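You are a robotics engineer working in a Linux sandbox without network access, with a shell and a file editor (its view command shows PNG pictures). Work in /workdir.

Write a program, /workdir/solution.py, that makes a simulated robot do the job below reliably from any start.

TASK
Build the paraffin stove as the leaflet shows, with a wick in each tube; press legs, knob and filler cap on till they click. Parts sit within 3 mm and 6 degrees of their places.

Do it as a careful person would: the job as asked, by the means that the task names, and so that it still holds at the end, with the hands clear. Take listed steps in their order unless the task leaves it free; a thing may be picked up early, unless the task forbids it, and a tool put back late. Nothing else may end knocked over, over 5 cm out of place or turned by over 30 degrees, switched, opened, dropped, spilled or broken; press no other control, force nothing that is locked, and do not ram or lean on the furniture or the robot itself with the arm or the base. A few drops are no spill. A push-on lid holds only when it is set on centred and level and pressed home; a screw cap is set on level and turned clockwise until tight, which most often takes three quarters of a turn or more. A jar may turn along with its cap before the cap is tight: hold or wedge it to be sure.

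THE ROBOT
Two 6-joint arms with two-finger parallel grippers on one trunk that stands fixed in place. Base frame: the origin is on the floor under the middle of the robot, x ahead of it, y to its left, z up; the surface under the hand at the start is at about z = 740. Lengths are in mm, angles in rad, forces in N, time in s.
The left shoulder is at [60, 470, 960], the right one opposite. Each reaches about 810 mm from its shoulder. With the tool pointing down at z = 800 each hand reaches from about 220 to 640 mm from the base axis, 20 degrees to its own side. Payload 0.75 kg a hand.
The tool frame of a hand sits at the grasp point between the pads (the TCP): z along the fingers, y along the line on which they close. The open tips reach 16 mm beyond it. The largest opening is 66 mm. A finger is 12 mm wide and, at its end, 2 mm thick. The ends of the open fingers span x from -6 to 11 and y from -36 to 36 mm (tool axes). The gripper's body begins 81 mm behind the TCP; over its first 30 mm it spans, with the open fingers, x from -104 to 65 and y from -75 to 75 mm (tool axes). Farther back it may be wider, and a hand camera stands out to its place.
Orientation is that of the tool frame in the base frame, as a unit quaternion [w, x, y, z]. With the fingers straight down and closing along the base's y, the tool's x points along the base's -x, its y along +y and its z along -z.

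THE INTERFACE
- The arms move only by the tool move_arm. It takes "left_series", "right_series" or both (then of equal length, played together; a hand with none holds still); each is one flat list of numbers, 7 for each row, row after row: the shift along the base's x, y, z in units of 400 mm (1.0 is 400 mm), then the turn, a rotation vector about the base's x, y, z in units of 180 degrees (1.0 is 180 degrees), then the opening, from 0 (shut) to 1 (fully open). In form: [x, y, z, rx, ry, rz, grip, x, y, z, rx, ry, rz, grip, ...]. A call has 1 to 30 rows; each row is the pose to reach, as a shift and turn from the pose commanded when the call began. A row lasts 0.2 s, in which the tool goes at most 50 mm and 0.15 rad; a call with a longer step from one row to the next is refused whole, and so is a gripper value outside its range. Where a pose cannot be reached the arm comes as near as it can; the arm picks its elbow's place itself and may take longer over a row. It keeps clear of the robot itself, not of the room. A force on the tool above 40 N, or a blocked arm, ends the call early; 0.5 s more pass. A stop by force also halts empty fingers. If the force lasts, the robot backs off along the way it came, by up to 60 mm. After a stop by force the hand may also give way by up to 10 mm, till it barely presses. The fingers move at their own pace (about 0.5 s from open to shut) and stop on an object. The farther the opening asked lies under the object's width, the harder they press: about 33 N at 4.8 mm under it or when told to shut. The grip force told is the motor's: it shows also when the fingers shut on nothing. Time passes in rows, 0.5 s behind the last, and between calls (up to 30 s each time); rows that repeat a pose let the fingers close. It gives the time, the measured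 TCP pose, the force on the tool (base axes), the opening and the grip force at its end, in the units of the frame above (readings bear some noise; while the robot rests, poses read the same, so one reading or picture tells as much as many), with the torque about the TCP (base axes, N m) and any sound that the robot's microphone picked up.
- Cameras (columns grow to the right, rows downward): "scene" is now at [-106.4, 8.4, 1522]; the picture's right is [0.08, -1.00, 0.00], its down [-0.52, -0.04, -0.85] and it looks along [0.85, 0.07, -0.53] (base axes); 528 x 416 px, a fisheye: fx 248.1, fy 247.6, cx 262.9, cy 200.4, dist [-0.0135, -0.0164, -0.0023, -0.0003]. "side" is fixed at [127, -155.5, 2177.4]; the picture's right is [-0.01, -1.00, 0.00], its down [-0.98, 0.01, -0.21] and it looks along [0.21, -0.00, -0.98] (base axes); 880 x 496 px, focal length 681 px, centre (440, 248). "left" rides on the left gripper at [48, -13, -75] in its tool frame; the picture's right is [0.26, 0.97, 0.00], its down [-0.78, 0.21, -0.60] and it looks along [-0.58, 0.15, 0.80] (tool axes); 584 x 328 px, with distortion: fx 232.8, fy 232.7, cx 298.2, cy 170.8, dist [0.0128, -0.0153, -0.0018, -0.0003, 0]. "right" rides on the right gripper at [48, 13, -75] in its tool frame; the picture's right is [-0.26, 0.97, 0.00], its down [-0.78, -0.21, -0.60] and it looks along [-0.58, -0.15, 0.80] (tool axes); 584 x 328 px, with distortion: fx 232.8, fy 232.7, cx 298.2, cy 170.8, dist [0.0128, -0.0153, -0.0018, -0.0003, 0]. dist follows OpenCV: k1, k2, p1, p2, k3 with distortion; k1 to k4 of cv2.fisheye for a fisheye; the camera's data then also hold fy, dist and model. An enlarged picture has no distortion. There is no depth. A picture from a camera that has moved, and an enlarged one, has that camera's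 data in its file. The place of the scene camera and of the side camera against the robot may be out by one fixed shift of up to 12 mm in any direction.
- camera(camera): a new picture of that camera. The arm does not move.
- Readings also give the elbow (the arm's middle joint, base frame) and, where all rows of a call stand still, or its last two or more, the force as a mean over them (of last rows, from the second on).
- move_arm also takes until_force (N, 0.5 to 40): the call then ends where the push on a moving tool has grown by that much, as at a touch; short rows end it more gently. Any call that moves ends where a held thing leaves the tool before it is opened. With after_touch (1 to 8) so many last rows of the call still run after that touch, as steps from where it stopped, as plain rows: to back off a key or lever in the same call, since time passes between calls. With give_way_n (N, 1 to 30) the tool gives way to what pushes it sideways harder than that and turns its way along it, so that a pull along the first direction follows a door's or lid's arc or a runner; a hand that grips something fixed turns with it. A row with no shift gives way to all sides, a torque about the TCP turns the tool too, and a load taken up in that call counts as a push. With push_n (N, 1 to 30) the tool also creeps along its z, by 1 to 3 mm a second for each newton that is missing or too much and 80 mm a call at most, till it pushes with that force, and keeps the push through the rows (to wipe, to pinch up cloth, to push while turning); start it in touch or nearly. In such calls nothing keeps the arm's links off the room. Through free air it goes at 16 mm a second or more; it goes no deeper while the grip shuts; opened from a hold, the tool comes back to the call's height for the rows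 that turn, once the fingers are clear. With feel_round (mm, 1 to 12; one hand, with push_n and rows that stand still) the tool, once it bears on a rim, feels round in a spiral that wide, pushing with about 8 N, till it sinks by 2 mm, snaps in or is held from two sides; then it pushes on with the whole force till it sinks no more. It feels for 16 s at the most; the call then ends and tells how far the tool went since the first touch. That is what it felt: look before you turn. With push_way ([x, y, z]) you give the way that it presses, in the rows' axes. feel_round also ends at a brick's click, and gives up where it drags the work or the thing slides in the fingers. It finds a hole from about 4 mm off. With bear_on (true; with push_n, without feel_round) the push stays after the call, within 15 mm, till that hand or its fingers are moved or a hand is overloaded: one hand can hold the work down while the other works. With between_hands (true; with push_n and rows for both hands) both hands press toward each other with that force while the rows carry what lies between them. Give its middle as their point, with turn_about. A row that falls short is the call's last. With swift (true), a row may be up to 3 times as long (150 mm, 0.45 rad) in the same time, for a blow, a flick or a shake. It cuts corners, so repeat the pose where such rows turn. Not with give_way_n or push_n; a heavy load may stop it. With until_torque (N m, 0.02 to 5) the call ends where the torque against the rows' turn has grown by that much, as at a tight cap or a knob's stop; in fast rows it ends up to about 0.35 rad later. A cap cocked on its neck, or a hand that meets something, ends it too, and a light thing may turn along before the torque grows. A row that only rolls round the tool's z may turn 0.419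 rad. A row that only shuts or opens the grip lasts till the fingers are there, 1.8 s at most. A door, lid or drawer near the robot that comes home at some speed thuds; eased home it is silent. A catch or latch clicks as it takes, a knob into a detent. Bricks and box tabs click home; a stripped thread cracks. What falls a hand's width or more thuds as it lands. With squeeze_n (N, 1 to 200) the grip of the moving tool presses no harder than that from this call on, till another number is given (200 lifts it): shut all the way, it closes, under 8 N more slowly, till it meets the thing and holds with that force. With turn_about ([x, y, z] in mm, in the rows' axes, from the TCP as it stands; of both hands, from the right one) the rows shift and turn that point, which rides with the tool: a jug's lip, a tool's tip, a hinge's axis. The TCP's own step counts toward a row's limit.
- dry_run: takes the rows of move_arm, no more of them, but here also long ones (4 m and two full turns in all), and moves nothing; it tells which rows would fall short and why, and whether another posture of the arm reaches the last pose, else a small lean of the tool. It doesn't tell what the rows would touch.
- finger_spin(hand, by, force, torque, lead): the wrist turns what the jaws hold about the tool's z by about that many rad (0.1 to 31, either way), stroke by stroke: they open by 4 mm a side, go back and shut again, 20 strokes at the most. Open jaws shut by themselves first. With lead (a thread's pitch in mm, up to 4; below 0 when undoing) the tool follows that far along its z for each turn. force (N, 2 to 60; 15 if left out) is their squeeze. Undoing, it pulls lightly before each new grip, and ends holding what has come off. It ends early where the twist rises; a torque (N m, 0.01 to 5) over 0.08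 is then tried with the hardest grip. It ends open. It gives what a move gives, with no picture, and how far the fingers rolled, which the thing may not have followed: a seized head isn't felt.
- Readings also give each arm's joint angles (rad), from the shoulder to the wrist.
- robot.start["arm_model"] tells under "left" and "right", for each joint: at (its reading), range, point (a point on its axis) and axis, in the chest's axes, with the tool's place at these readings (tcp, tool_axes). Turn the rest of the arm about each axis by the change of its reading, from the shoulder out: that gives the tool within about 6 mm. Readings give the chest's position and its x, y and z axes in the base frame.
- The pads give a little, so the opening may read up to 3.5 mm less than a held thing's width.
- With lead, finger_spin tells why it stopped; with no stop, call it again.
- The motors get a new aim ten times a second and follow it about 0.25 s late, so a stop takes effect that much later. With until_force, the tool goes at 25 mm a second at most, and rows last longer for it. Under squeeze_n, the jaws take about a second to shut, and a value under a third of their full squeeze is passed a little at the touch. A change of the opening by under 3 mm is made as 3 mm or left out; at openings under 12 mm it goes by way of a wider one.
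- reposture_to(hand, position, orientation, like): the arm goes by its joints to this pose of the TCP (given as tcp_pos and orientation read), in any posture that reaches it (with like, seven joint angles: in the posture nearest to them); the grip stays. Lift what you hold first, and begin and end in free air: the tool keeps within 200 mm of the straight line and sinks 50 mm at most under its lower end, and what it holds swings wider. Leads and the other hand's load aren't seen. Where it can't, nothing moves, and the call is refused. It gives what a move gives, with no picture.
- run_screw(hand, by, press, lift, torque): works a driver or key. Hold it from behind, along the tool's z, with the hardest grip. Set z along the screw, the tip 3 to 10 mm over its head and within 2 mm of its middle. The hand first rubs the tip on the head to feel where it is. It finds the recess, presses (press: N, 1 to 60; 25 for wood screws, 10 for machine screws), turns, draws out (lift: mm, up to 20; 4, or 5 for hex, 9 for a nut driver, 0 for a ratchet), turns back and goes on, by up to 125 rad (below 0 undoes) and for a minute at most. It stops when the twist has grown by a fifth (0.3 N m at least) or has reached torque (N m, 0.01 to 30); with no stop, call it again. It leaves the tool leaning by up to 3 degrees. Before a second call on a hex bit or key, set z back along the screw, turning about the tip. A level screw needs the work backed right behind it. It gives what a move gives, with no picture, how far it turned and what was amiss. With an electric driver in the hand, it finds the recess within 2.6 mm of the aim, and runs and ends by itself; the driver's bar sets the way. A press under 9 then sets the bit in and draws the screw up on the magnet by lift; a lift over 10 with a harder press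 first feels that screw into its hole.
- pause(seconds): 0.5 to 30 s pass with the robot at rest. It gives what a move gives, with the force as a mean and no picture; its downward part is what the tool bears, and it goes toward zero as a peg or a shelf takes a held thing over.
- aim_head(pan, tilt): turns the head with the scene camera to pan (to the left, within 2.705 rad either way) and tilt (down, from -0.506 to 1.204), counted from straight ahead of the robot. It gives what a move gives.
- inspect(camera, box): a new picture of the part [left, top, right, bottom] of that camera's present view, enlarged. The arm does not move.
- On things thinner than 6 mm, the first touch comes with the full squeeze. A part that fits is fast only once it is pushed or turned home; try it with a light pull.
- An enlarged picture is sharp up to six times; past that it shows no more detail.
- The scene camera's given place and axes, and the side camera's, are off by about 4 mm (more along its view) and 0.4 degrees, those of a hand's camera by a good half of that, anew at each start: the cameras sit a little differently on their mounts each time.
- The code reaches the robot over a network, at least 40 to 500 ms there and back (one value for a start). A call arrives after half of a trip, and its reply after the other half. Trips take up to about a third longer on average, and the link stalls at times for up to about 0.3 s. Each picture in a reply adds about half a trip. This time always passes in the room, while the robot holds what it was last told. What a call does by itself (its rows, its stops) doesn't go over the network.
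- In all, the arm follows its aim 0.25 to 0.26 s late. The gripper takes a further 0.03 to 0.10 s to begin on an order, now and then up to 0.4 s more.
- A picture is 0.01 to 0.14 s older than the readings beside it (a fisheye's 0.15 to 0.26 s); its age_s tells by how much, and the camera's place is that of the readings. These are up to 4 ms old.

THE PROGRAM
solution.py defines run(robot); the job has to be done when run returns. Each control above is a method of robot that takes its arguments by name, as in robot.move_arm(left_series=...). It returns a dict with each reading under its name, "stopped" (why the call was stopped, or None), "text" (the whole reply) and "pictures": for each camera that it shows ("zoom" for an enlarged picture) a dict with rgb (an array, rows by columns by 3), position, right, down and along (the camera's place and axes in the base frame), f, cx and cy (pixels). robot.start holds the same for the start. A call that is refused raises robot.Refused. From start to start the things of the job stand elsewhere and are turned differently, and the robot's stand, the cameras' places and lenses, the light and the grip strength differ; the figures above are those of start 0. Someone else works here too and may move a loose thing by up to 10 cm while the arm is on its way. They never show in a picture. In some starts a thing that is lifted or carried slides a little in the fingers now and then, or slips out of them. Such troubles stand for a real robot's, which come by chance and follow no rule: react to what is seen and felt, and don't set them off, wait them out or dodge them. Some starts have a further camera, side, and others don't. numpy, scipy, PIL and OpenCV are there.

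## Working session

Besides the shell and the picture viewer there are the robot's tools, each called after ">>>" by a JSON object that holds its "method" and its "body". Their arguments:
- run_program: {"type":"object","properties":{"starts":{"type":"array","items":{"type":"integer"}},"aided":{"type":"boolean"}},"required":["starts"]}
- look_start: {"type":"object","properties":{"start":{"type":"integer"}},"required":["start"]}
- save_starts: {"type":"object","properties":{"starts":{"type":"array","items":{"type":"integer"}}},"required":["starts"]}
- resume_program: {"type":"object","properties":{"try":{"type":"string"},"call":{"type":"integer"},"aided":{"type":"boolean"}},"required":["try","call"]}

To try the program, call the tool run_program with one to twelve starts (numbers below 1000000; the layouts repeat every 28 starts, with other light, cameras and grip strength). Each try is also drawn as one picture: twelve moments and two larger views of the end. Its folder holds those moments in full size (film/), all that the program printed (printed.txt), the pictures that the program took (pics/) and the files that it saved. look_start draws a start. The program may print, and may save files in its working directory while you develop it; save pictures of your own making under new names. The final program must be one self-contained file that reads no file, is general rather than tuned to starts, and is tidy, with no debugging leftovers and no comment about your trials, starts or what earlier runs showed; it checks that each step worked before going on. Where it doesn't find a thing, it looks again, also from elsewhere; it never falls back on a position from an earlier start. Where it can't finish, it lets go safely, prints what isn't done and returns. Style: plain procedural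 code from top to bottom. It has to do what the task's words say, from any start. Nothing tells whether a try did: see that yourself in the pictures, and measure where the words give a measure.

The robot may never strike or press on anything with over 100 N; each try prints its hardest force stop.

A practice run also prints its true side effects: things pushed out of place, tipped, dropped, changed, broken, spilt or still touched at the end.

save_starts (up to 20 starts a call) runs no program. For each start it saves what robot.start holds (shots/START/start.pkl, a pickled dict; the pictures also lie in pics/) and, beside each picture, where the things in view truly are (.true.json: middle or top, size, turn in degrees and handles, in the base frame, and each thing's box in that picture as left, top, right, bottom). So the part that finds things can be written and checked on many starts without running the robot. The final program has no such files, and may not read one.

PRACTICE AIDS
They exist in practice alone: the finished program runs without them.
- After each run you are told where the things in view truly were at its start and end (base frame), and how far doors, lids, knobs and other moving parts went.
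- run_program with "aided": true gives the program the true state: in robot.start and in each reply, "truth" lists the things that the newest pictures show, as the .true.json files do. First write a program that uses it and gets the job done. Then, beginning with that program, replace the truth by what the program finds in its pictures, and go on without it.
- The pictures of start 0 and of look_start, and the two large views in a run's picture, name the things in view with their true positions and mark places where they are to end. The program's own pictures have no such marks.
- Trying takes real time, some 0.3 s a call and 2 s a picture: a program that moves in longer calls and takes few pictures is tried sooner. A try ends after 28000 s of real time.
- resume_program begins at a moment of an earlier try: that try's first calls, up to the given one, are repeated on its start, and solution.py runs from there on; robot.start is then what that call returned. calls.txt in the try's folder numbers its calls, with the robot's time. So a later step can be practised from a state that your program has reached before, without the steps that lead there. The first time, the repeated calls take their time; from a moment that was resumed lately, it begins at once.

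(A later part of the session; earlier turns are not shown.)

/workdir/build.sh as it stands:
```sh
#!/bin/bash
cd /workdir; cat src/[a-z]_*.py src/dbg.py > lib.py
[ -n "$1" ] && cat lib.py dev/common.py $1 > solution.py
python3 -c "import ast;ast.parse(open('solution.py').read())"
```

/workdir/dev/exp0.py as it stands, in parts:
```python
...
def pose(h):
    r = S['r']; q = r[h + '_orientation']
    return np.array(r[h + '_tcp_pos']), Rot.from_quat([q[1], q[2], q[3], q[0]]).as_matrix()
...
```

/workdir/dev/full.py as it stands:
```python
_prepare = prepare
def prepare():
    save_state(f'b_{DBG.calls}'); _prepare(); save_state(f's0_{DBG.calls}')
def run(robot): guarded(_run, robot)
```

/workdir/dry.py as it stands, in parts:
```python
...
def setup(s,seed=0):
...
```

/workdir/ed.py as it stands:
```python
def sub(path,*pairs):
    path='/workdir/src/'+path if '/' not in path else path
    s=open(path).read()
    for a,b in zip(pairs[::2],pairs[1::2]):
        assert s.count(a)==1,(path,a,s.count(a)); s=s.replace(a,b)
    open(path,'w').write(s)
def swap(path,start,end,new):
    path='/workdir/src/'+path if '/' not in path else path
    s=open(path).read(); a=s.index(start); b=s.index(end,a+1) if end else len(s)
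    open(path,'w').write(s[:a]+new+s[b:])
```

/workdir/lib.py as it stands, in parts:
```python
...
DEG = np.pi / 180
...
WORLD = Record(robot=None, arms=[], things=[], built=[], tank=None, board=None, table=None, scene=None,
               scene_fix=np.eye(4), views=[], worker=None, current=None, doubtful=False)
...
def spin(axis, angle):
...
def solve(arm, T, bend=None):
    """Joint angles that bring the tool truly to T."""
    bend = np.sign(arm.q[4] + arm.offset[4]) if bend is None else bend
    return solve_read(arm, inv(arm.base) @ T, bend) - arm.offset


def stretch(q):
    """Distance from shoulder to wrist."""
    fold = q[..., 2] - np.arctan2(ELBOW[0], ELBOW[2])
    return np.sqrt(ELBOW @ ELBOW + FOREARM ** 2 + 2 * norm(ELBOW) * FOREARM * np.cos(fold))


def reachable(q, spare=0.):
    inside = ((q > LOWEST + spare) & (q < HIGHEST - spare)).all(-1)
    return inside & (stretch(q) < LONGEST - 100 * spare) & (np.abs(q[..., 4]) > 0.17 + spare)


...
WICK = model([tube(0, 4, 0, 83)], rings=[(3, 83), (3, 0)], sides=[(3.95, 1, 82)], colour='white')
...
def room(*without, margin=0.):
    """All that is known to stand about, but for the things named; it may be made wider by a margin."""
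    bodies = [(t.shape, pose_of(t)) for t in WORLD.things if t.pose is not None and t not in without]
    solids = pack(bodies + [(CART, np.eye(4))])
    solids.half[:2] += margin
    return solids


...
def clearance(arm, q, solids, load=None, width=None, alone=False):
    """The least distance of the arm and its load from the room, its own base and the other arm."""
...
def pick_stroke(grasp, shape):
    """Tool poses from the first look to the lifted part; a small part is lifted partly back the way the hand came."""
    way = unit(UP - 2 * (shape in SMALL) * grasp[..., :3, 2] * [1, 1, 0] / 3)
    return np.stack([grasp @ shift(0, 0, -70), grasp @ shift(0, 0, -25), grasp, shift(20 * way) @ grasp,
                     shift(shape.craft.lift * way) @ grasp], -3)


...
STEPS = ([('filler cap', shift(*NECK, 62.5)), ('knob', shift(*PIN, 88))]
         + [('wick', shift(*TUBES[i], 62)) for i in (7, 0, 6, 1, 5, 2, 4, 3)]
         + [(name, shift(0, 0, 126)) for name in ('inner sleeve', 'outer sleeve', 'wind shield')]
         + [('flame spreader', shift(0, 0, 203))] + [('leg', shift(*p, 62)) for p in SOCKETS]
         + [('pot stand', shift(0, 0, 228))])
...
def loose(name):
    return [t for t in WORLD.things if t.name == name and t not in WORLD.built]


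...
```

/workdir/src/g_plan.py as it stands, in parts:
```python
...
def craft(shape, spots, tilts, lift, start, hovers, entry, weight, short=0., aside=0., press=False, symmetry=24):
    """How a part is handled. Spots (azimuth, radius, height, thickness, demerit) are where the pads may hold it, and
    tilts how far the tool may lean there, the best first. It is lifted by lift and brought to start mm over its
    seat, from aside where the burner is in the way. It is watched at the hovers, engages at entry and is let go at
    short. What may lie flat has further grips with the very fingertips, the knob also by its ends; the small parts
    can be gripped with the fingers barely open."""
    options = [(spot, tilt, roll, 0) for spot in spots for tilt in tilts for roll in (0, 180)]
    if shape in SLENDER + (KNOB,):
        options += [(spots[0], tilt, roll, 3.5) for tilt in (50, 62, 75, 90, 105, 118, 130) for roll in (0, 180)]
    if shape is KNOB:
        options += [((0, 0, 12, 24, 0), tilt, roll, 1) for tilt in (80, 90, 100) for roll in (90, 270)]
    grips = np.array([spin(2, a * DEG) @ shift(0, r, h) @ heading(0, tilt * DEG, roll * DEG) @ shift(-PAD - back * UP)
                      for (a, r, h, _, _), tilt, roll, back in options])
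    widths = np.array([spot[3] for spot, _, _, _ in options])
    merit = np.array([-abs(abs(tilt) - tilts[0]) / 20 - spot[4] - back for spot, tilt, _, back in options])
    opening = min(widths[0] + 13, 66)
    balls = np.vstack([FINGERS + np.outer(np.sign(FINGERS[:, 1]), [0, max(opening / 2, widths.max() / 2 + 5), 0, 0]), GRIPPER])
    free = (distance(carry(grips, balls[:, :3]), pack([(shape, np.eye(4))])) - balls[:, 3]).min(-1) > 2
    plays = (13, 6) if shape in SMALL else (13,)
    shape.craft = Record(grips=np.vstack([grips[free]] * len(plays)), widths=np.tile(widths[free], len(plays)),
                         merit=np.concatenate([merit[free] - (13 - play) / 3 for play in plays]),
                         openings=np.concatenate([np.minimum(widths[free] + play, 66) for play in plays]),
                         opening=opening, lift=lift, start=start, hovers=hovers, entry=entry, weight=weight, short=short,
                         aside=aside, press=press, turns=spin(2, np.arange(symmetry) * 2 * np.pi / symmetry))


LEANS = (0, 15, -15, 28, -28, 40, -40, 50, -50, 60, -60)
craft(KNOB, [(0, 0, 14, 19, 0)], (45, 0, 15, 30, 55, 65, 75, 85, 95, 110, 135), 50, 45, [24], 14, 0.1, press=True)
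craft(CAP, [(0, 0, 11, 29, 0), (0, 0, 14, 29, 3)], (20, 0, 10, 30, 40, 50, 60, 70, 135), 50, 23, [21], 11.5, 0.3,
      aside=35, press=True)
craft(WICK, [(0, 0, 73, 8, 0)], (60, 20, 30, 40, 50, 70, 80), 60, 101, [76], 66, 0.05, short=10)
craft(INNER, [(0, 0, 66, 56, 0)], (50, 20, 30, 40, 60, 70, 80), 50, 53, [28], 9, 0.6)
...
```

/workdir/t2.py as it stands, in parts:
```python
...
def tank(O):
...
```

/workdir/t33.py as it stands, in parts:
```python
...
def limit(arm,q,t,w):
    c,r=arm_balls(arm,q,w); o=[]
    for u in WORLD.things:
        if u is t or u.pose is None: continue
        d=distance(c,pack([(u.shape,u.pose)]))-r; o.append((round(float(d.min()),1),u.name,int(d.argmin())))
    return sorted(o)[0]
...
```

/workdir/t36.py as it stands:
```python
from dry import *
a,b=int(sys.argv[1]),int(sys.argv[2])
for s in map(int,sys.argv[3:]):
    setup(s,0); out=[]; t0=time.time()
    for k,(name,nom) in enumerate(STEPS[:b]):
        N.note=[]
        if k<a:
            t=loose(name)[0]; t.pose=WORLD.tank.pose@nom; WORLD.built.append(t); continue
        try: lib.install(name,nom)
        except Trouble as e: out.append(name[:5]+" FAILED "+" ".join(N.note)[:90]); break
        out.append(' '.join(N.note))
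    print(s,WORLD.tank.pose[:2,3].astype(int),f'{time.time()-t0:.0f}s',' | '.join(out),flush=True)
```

```bash
cd /workdir && cat > t37.py <<'E'
from dry import *
import t33
setup(3,0)
for k,(name,nom) in enumerate(STEPS[:2]):
    t=loose(name)[0]; t.pose=WORLD.tank.pose@nom; WORLD.built.append(t)
t=loose('wick')[0]; t.pose=WORLD.tank.pose@STEPS[2][1]; WORLD.built.append(t)
for k in loose('wick')[:3]:
    craft=WICK.craft; arm=WORLD.arms[1]
    strokes=pick_stroke(k.pose@spin(2,np.arange(72)*5*DEG)@craft.grips[:,None],WICK)
    q=np.stack([solve(arm,strokes,b) for b in (1,-1)],-3); able=reachable(q,-0.02).all(-1)&(np.abs(np.diff(q,axis=-2)).max((-1,-2))<0.9)
    print(k.pose[:2,3],able.sum())
    if not able.any(): continue
    c=np.full(able.shape+(5,),-99.); c[able]=np.stack([clearance(arm,q[able][:,i],room(k),width=21,alone=True) for i in range(5)],-1)
    s=np.minimum((c-[12,5,2,4,10]).min(-1),5)-np.maximum(stretch(q).max(-1)-555,0)/8
    for f in np.argsort(-s.ravel())[:4]:
        i=np.unravel_index(f,s.shape); G=craft.grips[i[0]]; w=(c[i]-[12,5,2,4,10]).argmin()
        print('  ',f'{np.arccos(-G[2,2])/DEG:.0f}{"u" if G[2,0]>0 else "d"}',i[1]*5,strokes[i[0],i[1],2,:3,2],c[i].round(),stretch(q[i]).round(),q[i][2,3:5],t33.limit(arm,q[i][w],k,21))
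E
python3 t37.py 2>&1 | sed "s/np.float64//g;s/array//g;s/'//g" | cut -c1-220
```

```text
[366.18 114.47] 721
   62d 115 [-0.37  0.8  -0.47] [11.  2.  0.  0. 12.] [545. 558. 566. 566. 566.] [-1.94 -1.08] (0.1, leg, 74)
   62d 115 [-0.37  0.8  -0.47] [11.  2.  0.  0. 12.] [545. 558. 566. 566. 566.] [1.21 1.01] (0.1, leg, 74)
   50d 120 [-0.38  0.66 -0.64] [14. 13.  2.  2. 16.] [576. 583. 589. 589. 592.] [-2.26 -1.2 ] (2.3, leg, 74)
   50d 120 [-0.38  0.66 -0.64] [14. 13.  2.  2. 16.] [576. 583. 589. 589. 592.] [0.88 1.13] (2.3, leg, 74)
[321.21 150.5 ] 624
   50d 25 [ 0.69  0.32 -0.64] [34. 13. 12. 12. 30.] [537. 554. 565. 566. 569.] [ 2.16 -0.89] (11.5, leg, 68)
   50d 25 [ 0.69  0.32 -0.64] [34. 13. 12. 12. 30.] [537. 554. 565. 566. 569.] [-0.98  0.83] (11.5, leg, 68)
   50d 25 [ 0.69  0.32 -0.64] [32. 13.  9.  9. 26.] [538. 556. 567. 567. 570.] [-0.97  0.82] (9.0, leg, 68)
   50d 25 [ 0.69  0.32 -0.64] [32. 13.  9.  9. 26.] [538. 556. 567. 567. 570.] [ 2.17 -0.89] (9.0, leg, 68)
[366.21 150.47] 511
   62d 105 [-0.23  0.85 -0.47] [ 5. -6. -7. -7.  1.] [530. 552. 566. 565. 565.] [-1.88 -0.87] (-7.1, leg, 60)
   62d 105 [-0.23  0.85 -0.47] [ 5. -6. -7. -7.  1.] [530. 552. 566. 565. 565.] [1.26 0.8 ] (-7.1, leg, 60)
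   62d 20 [ 0.83  0.3  -0.47] [ 9. -1. -6. -6.  1.] [541. 561. 573. 572. 573.] [ 1.87 -0.93] (-6.2, leg, 54)
   62d 20 [ 0.83  0.3  -0.47] [ 9. -1. -6. -6.  1.] [541. 561. 573. 572. 573.] [-1.27  0.87] (-6.2, leg, 54)
```

```bash
cd /workdir && python3 - <<'E'
from ed import *
sub('src/g_plan.py','''        options += [(spots[0], tilt, roll, 3.5) for tilt in (50, 62, 75, 90, 105, 118, 130) for roll in (0, 180)]
''','''        depth = min(shape.radius - 1.2, 4)
        options += [(spots[0], tilt, roll, 6 - (depth - 5.5 * abs(np.cos(tilt * DEG))) / np.sin(tilt * DEG))
                    for tilt in (45, 55, 65, 77, 90, 105, 120) for roll in (0, 180)]
''','- spot[4] - back for spot','- spot[4] - min(3 * back, 4) for spot',"((0, 0, 12, 24, 0), tilt, roll, 1)","((0, 0, 12, 24, 1), tilt, roll, 0)",
'0.05, short=10)','0.05, short=10, symmetry=60)','''22, 1.,
      press=True)''','''22, 1.,
      press=True, symmetry=48)''')
E
./build.sh; (timeout 570 python3 t36.py 2 10 22 3  > /tmp/d1.txt 2>&1 & timeout 570 python3 t36.py 2 10 2 0 17 > /tmp/d2.txt 2>&1; wait); cat /tmp/d1.txt /tmp/d2.txt | cut -c1-230
```

```text
22 [493 -99] 90s r-4 | l-5 | r-6 | l-3 | l-7 | l-1 | l-3 | l-1
3 [ 486 -113] 84s r-3 | r-3 | r-5 | l-3 | l-7 | l-1 | l-4 | l-2
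2 [ 485 -109] 87s r-3 | r-4 | r-6 | l-3 | l-7 | l-1 | l-4 | l-1
0 [ 485 -171] 94s r-2 | r-1 | r-4 | r-1 | r-2 | r-2 | r-1 | r-5
17 [488 -71] 30s l-7 | l-3 | l-5 | l-1 | l-4 | l-1 | l-2 | l-1
```

```bash
cd /workdir && ./build.sh dev/full.py
```

```text
(no output)
```

>>> {"method": "run_program", "body": {"starts": [0,20]}}

```text
start 0: the program ran to its end; ended at 38 s after 20 calls; force stops 0; side effects: none; picture: runs/026_start0/film.png
truly, at the start (base frame, mm): stove tank middle [482.0, -171.0, 819.0], turned -90.0 degrees; glass fibre wick middle [320.0, 164.0, 793.0], turned -90.0 degrees; glass fibre wick middle [320.0, 128.0, 793.0], turned -90.0 degrees; glass fibre wick middle [320.0, 92.0, 793.0], turned -90.0 degrees; glass fibre wick middle [320.0, 56.0, 793.0], turned -90.0 degrees; glass fibre wick middle [365.0, 164.0, 793.0], turned -90.0 degrees; glass fibre wick middle [365.0, 128.0, 793.0], turned -90.0 degrees; glass fibre wick middle [365.0, 92.0, 793.0], turned -90.0 degrees; glass fibre wick middle [365.0, 56.0, 793.0], turned -90.0 degrees; inner sleeve middle [415.0, -346.0, 794.0], turned -90.0 degrees; outer sleeve middle [398.0, -492.0, 797.0], turned 93.0 degrees; wind shield middle [579.0, -466.0, 798.0], turned 98.0 degrees; flame spreader middle [325.0, -371.0, 766.0], turned -90.0 degrees; pot stand middle [510.0, 84.0, 775.0], turned -90.0 degrees; stove leg middle [320.0, 4.0, 840.0], turned -90.0 degrees; stove leg middle [320.0, -36.0, 840.0], turned -90.0 degrees
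truly, at the end (base frame, mm): stove tank middle [482.0, -171.0, 819.0], turned -90.0 degrees; glass fibre wick middle [320.0, 164.0, 793.0], turned -90.0 degrees; glass fibre wick middle [320.0, 128.0, 793.0], turned -90.0 degrees; glass fibre wick middle [320.0, 92.0, 793.0], turned -90.0 degrees; glass fibre wick middle [320.0, 56.0, 793.0], turned -90.0 degrees; glass fibre wick middle [365.0, 164.0, 793.0], turned -90.0 degrees; glass fibre wick middle [365.0, 128.0, 793.0], turned -90.0 degrees; glass fibre wick middle [365.0, 92.0, 793.0], turned -90.0 degrees; glass fibre wick middle [365.0, 56.0, 793.0], turned -90.0 degrees; inner sleeve middle [415.0, -346.0, 794.0], turned -90.0 degrees; outer sleeve middle [398.0, -492.0, 797.0], turned 93.0 degrees; wind shield middle [579.0, -466.0, 798.0], turned 98.0 degrees; flame spreader middle [325.0, -371.0, 766.0], turned -90.0 degrees; pot stand middle [510.0, 84.0, 775.0], turned -90.0 degrees; stove leg middle [320.0, 4.0, 840.0], turned -90.0 degrees; stove leg middle [320.0, -36.0, 840.0], turned -90.0 degrees
76. -74. 758.] [-0.47  0.1   0.88]
[14]   fit51 KNOB [10] sc 0.58 n 38 [-1.18  0.34  0.33] [ 0.51 -0.33  2.92]
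[14]   fit52 KNOB [10] sc 0.00 n 0 [0. 0. 0.] [0. 0. 0.]
[14]   fit53 KNOB [10] sc 0.00 n 0 [0. 0. 0.] [0. 0. 0.]
[14]   fit54 KNOB [10] sc 0.00 n 0 [0. 0. 0.] [0. 0. 0.]
[14]   fit55 KNOB [10] sc 0.00 n 0 [0. 0. 0.] [0. 0. 0.]
[14] search knob [ 267. -202.  763.] [0.49 0.87 0.01]
[14] state b_14
trying again: the left arm could not be calibrated
[16]   fit56 STOVE [16] sc 0.55 n 585 [-1.43  0.66  0.1 ] [-0.23 -0.23 -0.24]
[16]   fit57 STOVE [16] sc 0.47 n 580 [-1.56  0.21  0.02] [-0.2  -0.23  9.56]
[16]   fit58 STOVE [16] sc 0.47 n 580 [-1.31  1.06  0.07] [-0.18 -0.24 -5.43]
[16]   fit59 STOVE [16] sc 0.72 n 557 [-1.21  0.63 -0.  ] [-0.21 -0.24  0.19]
[16]   fit60 STOVE [16] sc 0.72 n 557 [-1.31  1.48 -0.01] [ -0.17  -0.27 -14.79]
[16]   fit61 STOVE [16] sc 0.48 n 556 [-1.57  0.93  0.15] [-0.17 -0.22 -2.67]
[16]   fit62 STOVE [16] sc 0.60 n 543 [-1.45  0.74  0.13] [-0.23 -0.23  0.51]
trying again: the left arm could not be calibrated
[18]   fit63 STOVE [18] sc 0.54 n 586 [ 4.15 -3.27 -0.2 ] [-0.22 -0.2  -0.11]
[18]   fit64 STOVE [18] sc 0.44 n 586 [ 3.87 -3.37 -0.08] [-0.2  -0.17  4.69]
[18]   fit65 STOVE [18] sc 0.46 n 581 [ 4.25 -2.96 -0.17] [-0.16 -0.2  -4.95]
[18]   fit66 STOVE [18] sc 0.72 n 557 [ 4.49 -3.4  -0.37] [-0.2  -0.22  0.17]
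[18]   fit67 STOVE [18] sc 0.48 n 554 [ 4.26 -3.4  -0.2 ] [-0.19 -0.19  3.45]
[18]   fit68 STOVE [18] sc 0.48 n 557 [ 4.12 -3.05 -0.17] [-0.14 -0.2  -3.09]
[18]   fit69 STOVE [18] sc 0.58 n 546 [ 4.4  -3.32 -0.23] [-0.18 -0.18  1.85]
trying again: the left arm could not be calibrated
[20]   fit70 STOVE [20] sc 0.55 n 587 [-2.12  0.59  0.89] [-0.22 -0.25  0.39]
[20]   fit71 STOVE [20] sc 0.47 n 580 [-2.21  0.04  0.77] [-0.21 -0.23  9.6 ]
[20]   fit72 STOVE [20] sc 0.72 n 557 [-2.01 -0.38  0.85] [-0.25 -0.23 15.15]
[20]   fit73 STOVE [20] sc 0.72 n 557 [-1.94  0.5   0.87] [-0.23 -0.26  0.16]
[20]   fit74 STOVE [20] sc 0.49 n 553 [-2.02  0.41  0.85] [-0.21 -0.24  4.23]
[20]   fit75 STOVE [20] sc 0.48 n 556 [-2.2   0.79  0.93] [-0.18 -0.24 -2.89]
[20]   fit76 STOVE [20] sc 0.59 n 546 [-2.04  0.59  0.87] [-0.2  -0.22  1.53]
stopped: the arms could not be calibrated; not fitted: filler cap, knob, wick, wick, wick, wick, wick, wick, wick, wick, inner sleeve, outer sleeve, wind shield, flame spreader, leg, leg, leg, pot stand
[20] real time 70.97 {'reposture_to': 6, 'aim_head': 1, 'camera': 1, 'inspect': 35} fits 5.57

start 20: the program ran to its end; ended at 44 s after 20 calls; force stops 0; side effects: none; picture: runs/026_start20/film.png
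truly, at the start (base frame, mm): stove tank middle [530.0, -20.0, 819.0], turned -90.0 degrees; glass fibre wick middle [368.0, 315.0, 793.0], turned -90.0 degrees; glass fibre wick middle [368.0, 279.0, 793.0], turned -90.0 degrees; glass fibre wick middle [368.0, 243.0, 793.0], turned -90.0 degrees; glass fibre wick middle [368.0, 207.0, 793.0], turned -90.0 degrees; glass fibre wick middle [413.0, 315.0, 793.0], turned -90.0 degrees; glass fibre wick middle [413.0, 279.0, 793.0], turned -90.0 degrees; glass fibre wick middle [413.0, 243.0, 793.0], turned -90.0 degrees; glass fibre wick middle [413.0, 207.0, 793.0], turned -90.0 degrees; inner sleeve middle [331.0, 0.0, 794.0], turned 8.0 degrees; outer sleeve middle [476.0, -427.0, 793.0], turned 15.0 degrees; wind shield middle [657.0, -268.0, 798.0], turned -21.0 degrees; flame spreader middle [391.0, -222.0, 766.0], turned 0.0 degrees; pot stand middle [558.0, 235.0, 775.0], turned -90.0 degrees; stove leg middle [368.0, 155.0, 840.0], turned -90.0 degrees; stove leg middle [368.0, 115.0, 840.0], turned -90.0 degrees
truly, at the end (base frame, mm): stove tank middle [530.0, -20.0, 819.0], turned -90.0 degrees; glass fibre wick middle [368.0, 315.0, 793.0], turned -90.0 degrees; glass fibre wick middle [368.0, 279.0, 793.0], turned -90.0 degrees; glass fibre wick middle [368.0, 243.0, 793.0], turned -90.0 degrees; glass fibre wick middle [368.0, 207.0, 793.0], turned -90.0 degrees; glass fibre wick middle [413.0, 315.0, 793.0], turned -90.0 degrees; glass fibre wick middle [413.0, 279.0, 793.0], turned -90.0 degrees; glass fibre wick middle [413.0, 243.0, 793.0], turned -90.0 degrees; glass fibre wick middle [413.0, 207.0, 793.0], turned -90.0 degrees; inner sleeve middle [331.0, 0.0, 794.0], turned 8.0 degrees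; outer sleeve middle [476.0, -427.0, 793.0], turned 15.0 degrees; wind shield middle [657.0, -268.0, 798.0], turned -21.0 degrees; flame spreader middle [391.0, -222.0, 766.0], turned 0.0 degrees; pot stand middle [558.0, 235.0, 775.0], turned -90.0 degrees; stove leg middle [368.0, 155.0, 840.0], turned -90.0 degrees; stove leg middle [368.0, 115.0, 840.0], turned -90.0 degrees
B [11] sc 0.42 n 30 [-1.41 -0.93 -0.62] [-3.05 -0.79  0.26]
[14]   fit52 KNOB [10] sc 0.43 n 38 [-2.09 -5.47 -0.1 ] [-1.65  0.4   3.62]
[14]   fit53 KNOB [10] sc 0.31 n 35 [ -1.67 -15.9    1.11] [ 1.96 -0.55  6.  ]
[14]   fit54 KNOB [11] sc 0.26 n 26 [3.77 1.05 2.38] [ -6.29   2.29 -15.21]
[14]   fit55 KNOB [13] sc 0.00 n 0 [0. 0. 0.] [0. 0. 0.]
[14] search knob [420. 149. 764.] [-0.01  0.05  1.  ]
[14] state b_14
trying again: the left arm could not be calibrated
[16]   fit56 STOVE [16] sc 0.54 n 587 [ 0.17  1.45 -0.07] [-0.09 -0.01 -0.55]
[16]   fit57 STOVE [16] sc 0.44 n 590 [ 0.22  1.23 -0.19] [-0.1  -0.02  4.07]
[16]   fit58 STOVE [16] sc 0.44 n 590 [ 0.22  1.63 -0.05] [-0.14  0.01 -2.85]
[16]   fit59 STOVE [16] sc 0.70 n 574 [ 0.27  1.47 -0.  ] [-0.08  0.   -0.15]
[16]   fit60 STOVE [16] sc 0.70 n 574 [ 0.14  2.36 -0.  ] [ -0.08  -0.   -15.14]
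[16]   fit61 STOVE [16] sc 0.46 n 557 [ 0.21  1.78 -0.22] [-0.1  -0.01 -6.36]
[16]   fit62 STOVE [16] sc 0.58 n 549 [-0.05  1.48  0.16] [-0.12  0.03  0.06]
trying again: the left arm could not be calibrated
[18]   fit63 STOVE [18] sc 0.54 n 587 [0.08 1.44 0.05] [-0.11 -0.   -0.17]
[18]   fit64 STOVE [18] sc 0.44 n 590 [ 0.03  1.28 -0.01] [-0.11 -0.01  3.39]
[18]   fit65 STOVE [18] sc 0.70 n 574 [0.1  0.58 0.05] [-0.09  0.03 14.85]
[18]   fit66 STOVE [18] sc 0.70 n 576 [0.24 1.46 0.01] [-0.08  0.01 -0.14]
[18]   fit67 STOVE [18] sc 0.70 n 576 [0.09 2.36 0.04] [ -0.07   0.   -15.12]
[18]   fit68 STOVE [18] sc 0.46 n 557 [ 0.11  1.78 -0.16] [-0.13  0.01 -6.25]
[18]   fit69 STOVE [18] sc 0.58 n 549 [-0.14  1.45  0.25] [-0.08  0.03 -0.14]
trying again: the left arm could not be calibrated
[20]   fit70 STOVE [20] sc 0.54 n 586 [ 0.17  1.47 -0.11] [-0.12  0.01 -0.63]
[20]   fit71 STOVE [20] sc 0.44 n 589 [ 0.24  1.19 -0.26] [-0.14  0.01  4.5 ]
[20]   fit72 STOVE [20] sc 0.43 n 591 [0.06 1.67 0.01] [-0.13  0.01 -3.75]
[20]   fit73 STOVE [20] sc 0.70 n 574 [ 0.37  1.47 -0.14] [-0.09  0.   -0.14]
[20]   fit74 STOVE [20] sc 0.70 n 574 [ 0.26  2.37 -0.15] [ -0.08  -0.01 -15.13]
[20]   fit75 STOVE [20] sc 0.46 n 557 [ 0.23  1.8  -0.29] [-0.13 -0.01 -6.25]
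[20]   fit76 STOVE [20] sc 0.57 n 549 [ 0.22  1.45 -0.12] [-0.1  -0.01  0.6 ]
stopped: the arms could not be calibrated; not fitted: filler cap, knob, wick, wick, wick, wick, wick, wick, wick, wick, inner sleeve, outer sleeve, wind shield, flame spreader, leg, leg, leg, pot stand
[20] real time 78.24 {'reposture_to': 7, 'aim_head': 1, 'camera': 2, 'inspect': 38} fits 5.78
```

```bash
cd /workdir && ls && wc -l src/*.py && cat build.sh && cat dev/full.py && cat dev/common.py
```

```text
D.pkl
Vs.pkl
Vs2.pkl
Vs3.pkl
ba.py
ba2.py
ba3.py
ba4.py
ba5.py
build.sh
cam.py
dev
dry.py
dry1.txt
dry2.txt
ed.py
fit0.py
fv.py
gl.py
kin.py
lib.py
lp.sh
pics
pv.py
runs
shots
solution.py
src
src_bak_025
src_old_ctx5
start0
t1.py
t10.py
t11.py
t12.py
t13.py
t14.py
t15.py
t16.py
t17.py
t18.py
t19.py
t2.py
t20.py
t21.py
t22.py
t23.py
t24.py
t3.py
t30.py
t31.py
t32.py
t33.py
t34.py
t35.py
t36.py
t37.py
t4.py
t5.py
t6.py
t7.py
t8.py
t9.py
t_fing.py
t_fing2.py
t_fing3.py
t_mont.py
t_read.py
t_read2.py
t_stats.py
t_surv.py
t_view.py
  152 src/a_core.py
  185 src/b_shapes.py
  251 src/c_vision.py
  311 src/d_motion.py
   79 src/dbg.py
   79 src/e_calib.py
  258 src/f_find.py
  212 src/g_plan.py
  382 src/h_work.py
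  148 src/i_main.py
 2057 total
#!/bin/bash
cd /workdir; cat src/[a-z]_*.py src/dbg.py > lib.py
[ -n "$1" ] && cat lib.py dev/common.py $1 > solution.py
python3 -c "import ast;ast.parse(open('solution.py').read())"
_prepare = prepare
def prepare():
    save_state(f'b_{DBG.calls}'); _prepare(); save_state(f's0_{DBG.calls}')
def run(robot): guarded(_run, robot)
def named(n): return [t for t in WORLD.things if t.name == n]
def resume(path, robot):
    load_state(path, robot); take(robot.start)
    if not WORLD.built: WORLD.built = [WORLD.tank]
    for t in WORLD.things:
        if not isinstance(vars(t).get('failures'), int): t.failures = 0
        vars(t).setdefault('examined', False); vars(t).setdefault('home', None); vars(t).setdefault('detours', 0); vars(t).setdefault('not_at', []); t.last = None if np.ndim(vars(t).get('last')) != 1 else t.last; vars(t).setdefault('fast', False); vars(t).setdefault('tumbled', t.shape is KNOB)
    for p in [WORLD.scene] + [a.whole for a in WORLD.arms]: vars(p).setdefault('fix', np.eye(4))
    for a in WORLD.arms: vars(a).setdefault('bearing', False); vars(a).setdefault('retreat', None)
def traced(name, show):
    f = globals()[name]
    def g(*a, **k):
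        r = f(*a, **k); say(name, *show(r, *a, **k)); return r
    globals()[name] = g
def _rel(t, seat):
    R = inv(seat) @ pose_of(t); return R[:3, 3], R[:2, 2] / DEG
def _F(arm): return DBG.last.get(arm.side + '_wrist_force')
traced('measure', lambda r, t, seat, p: _rel(t, seat))
traced('enter', lambda r, t, seat: (r, *_rel(t, seat), _F(t.arm)))
traced('press', lambda r, t, seat: (r, *_rel(t, seat)))
traced('seated', lambda r, t, seat: (r, t.name, *_rel(t, seat)))
traced('set_down', lambda r, t, place: (t.name, t.pose[:3, 3], t.pose[:3, 2]))
traced('search', lambda r, t, *a: (t.name, *((carry(t.pose, t.shape.middle).round(), t.pose[:3, 2]) if r else ('not found',))))
traced('pick_up', lambda r, p: (p.thing.name, p.arm.side, f'{p.merit:.1f} t{np.arccos(-p.grip[2,2])/DEG:.0f}{"u" if p.grip[2,0]>0 else "d"} h{carry(p.grip, PAD)[2]:.0f}', 'width', p.arm.width, _F(p.arm)))
_install = install
def install(name, nominal):
    _install(name, nominal); say('=== DONE', name, len(WORLD.built) - 1, 'time', DBG.now, 'real', _time.time() - DBG.t0); save_state(f's{len(WORLD.built) - 1}_{DBG.calls}')
_run = run
_glide = glide
def glide(arm, goal, pace=18., free=True):
    q0, drag, n0 = arm.q, arm.drag.copy(), DBG.calls; r = _glide(arm, goal, pace, free)
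    DBG.glides.append(dict(call=DBG.calls, side=arm.side, q0=q0, goal=solve(arm, goal), q=arm.q, drag=drag, free=free, pace=pace, miss=gap(tool_pose(arm), goal, PAD), load=arm.load.name if arm.load else None,
                           by=_sys._getframe(1).f_code.co_name + '<' + _sys._getframe(2).f_code.co_name, way=gap(goal, tool_pose(arm, q0), PAD)))
    return r
```

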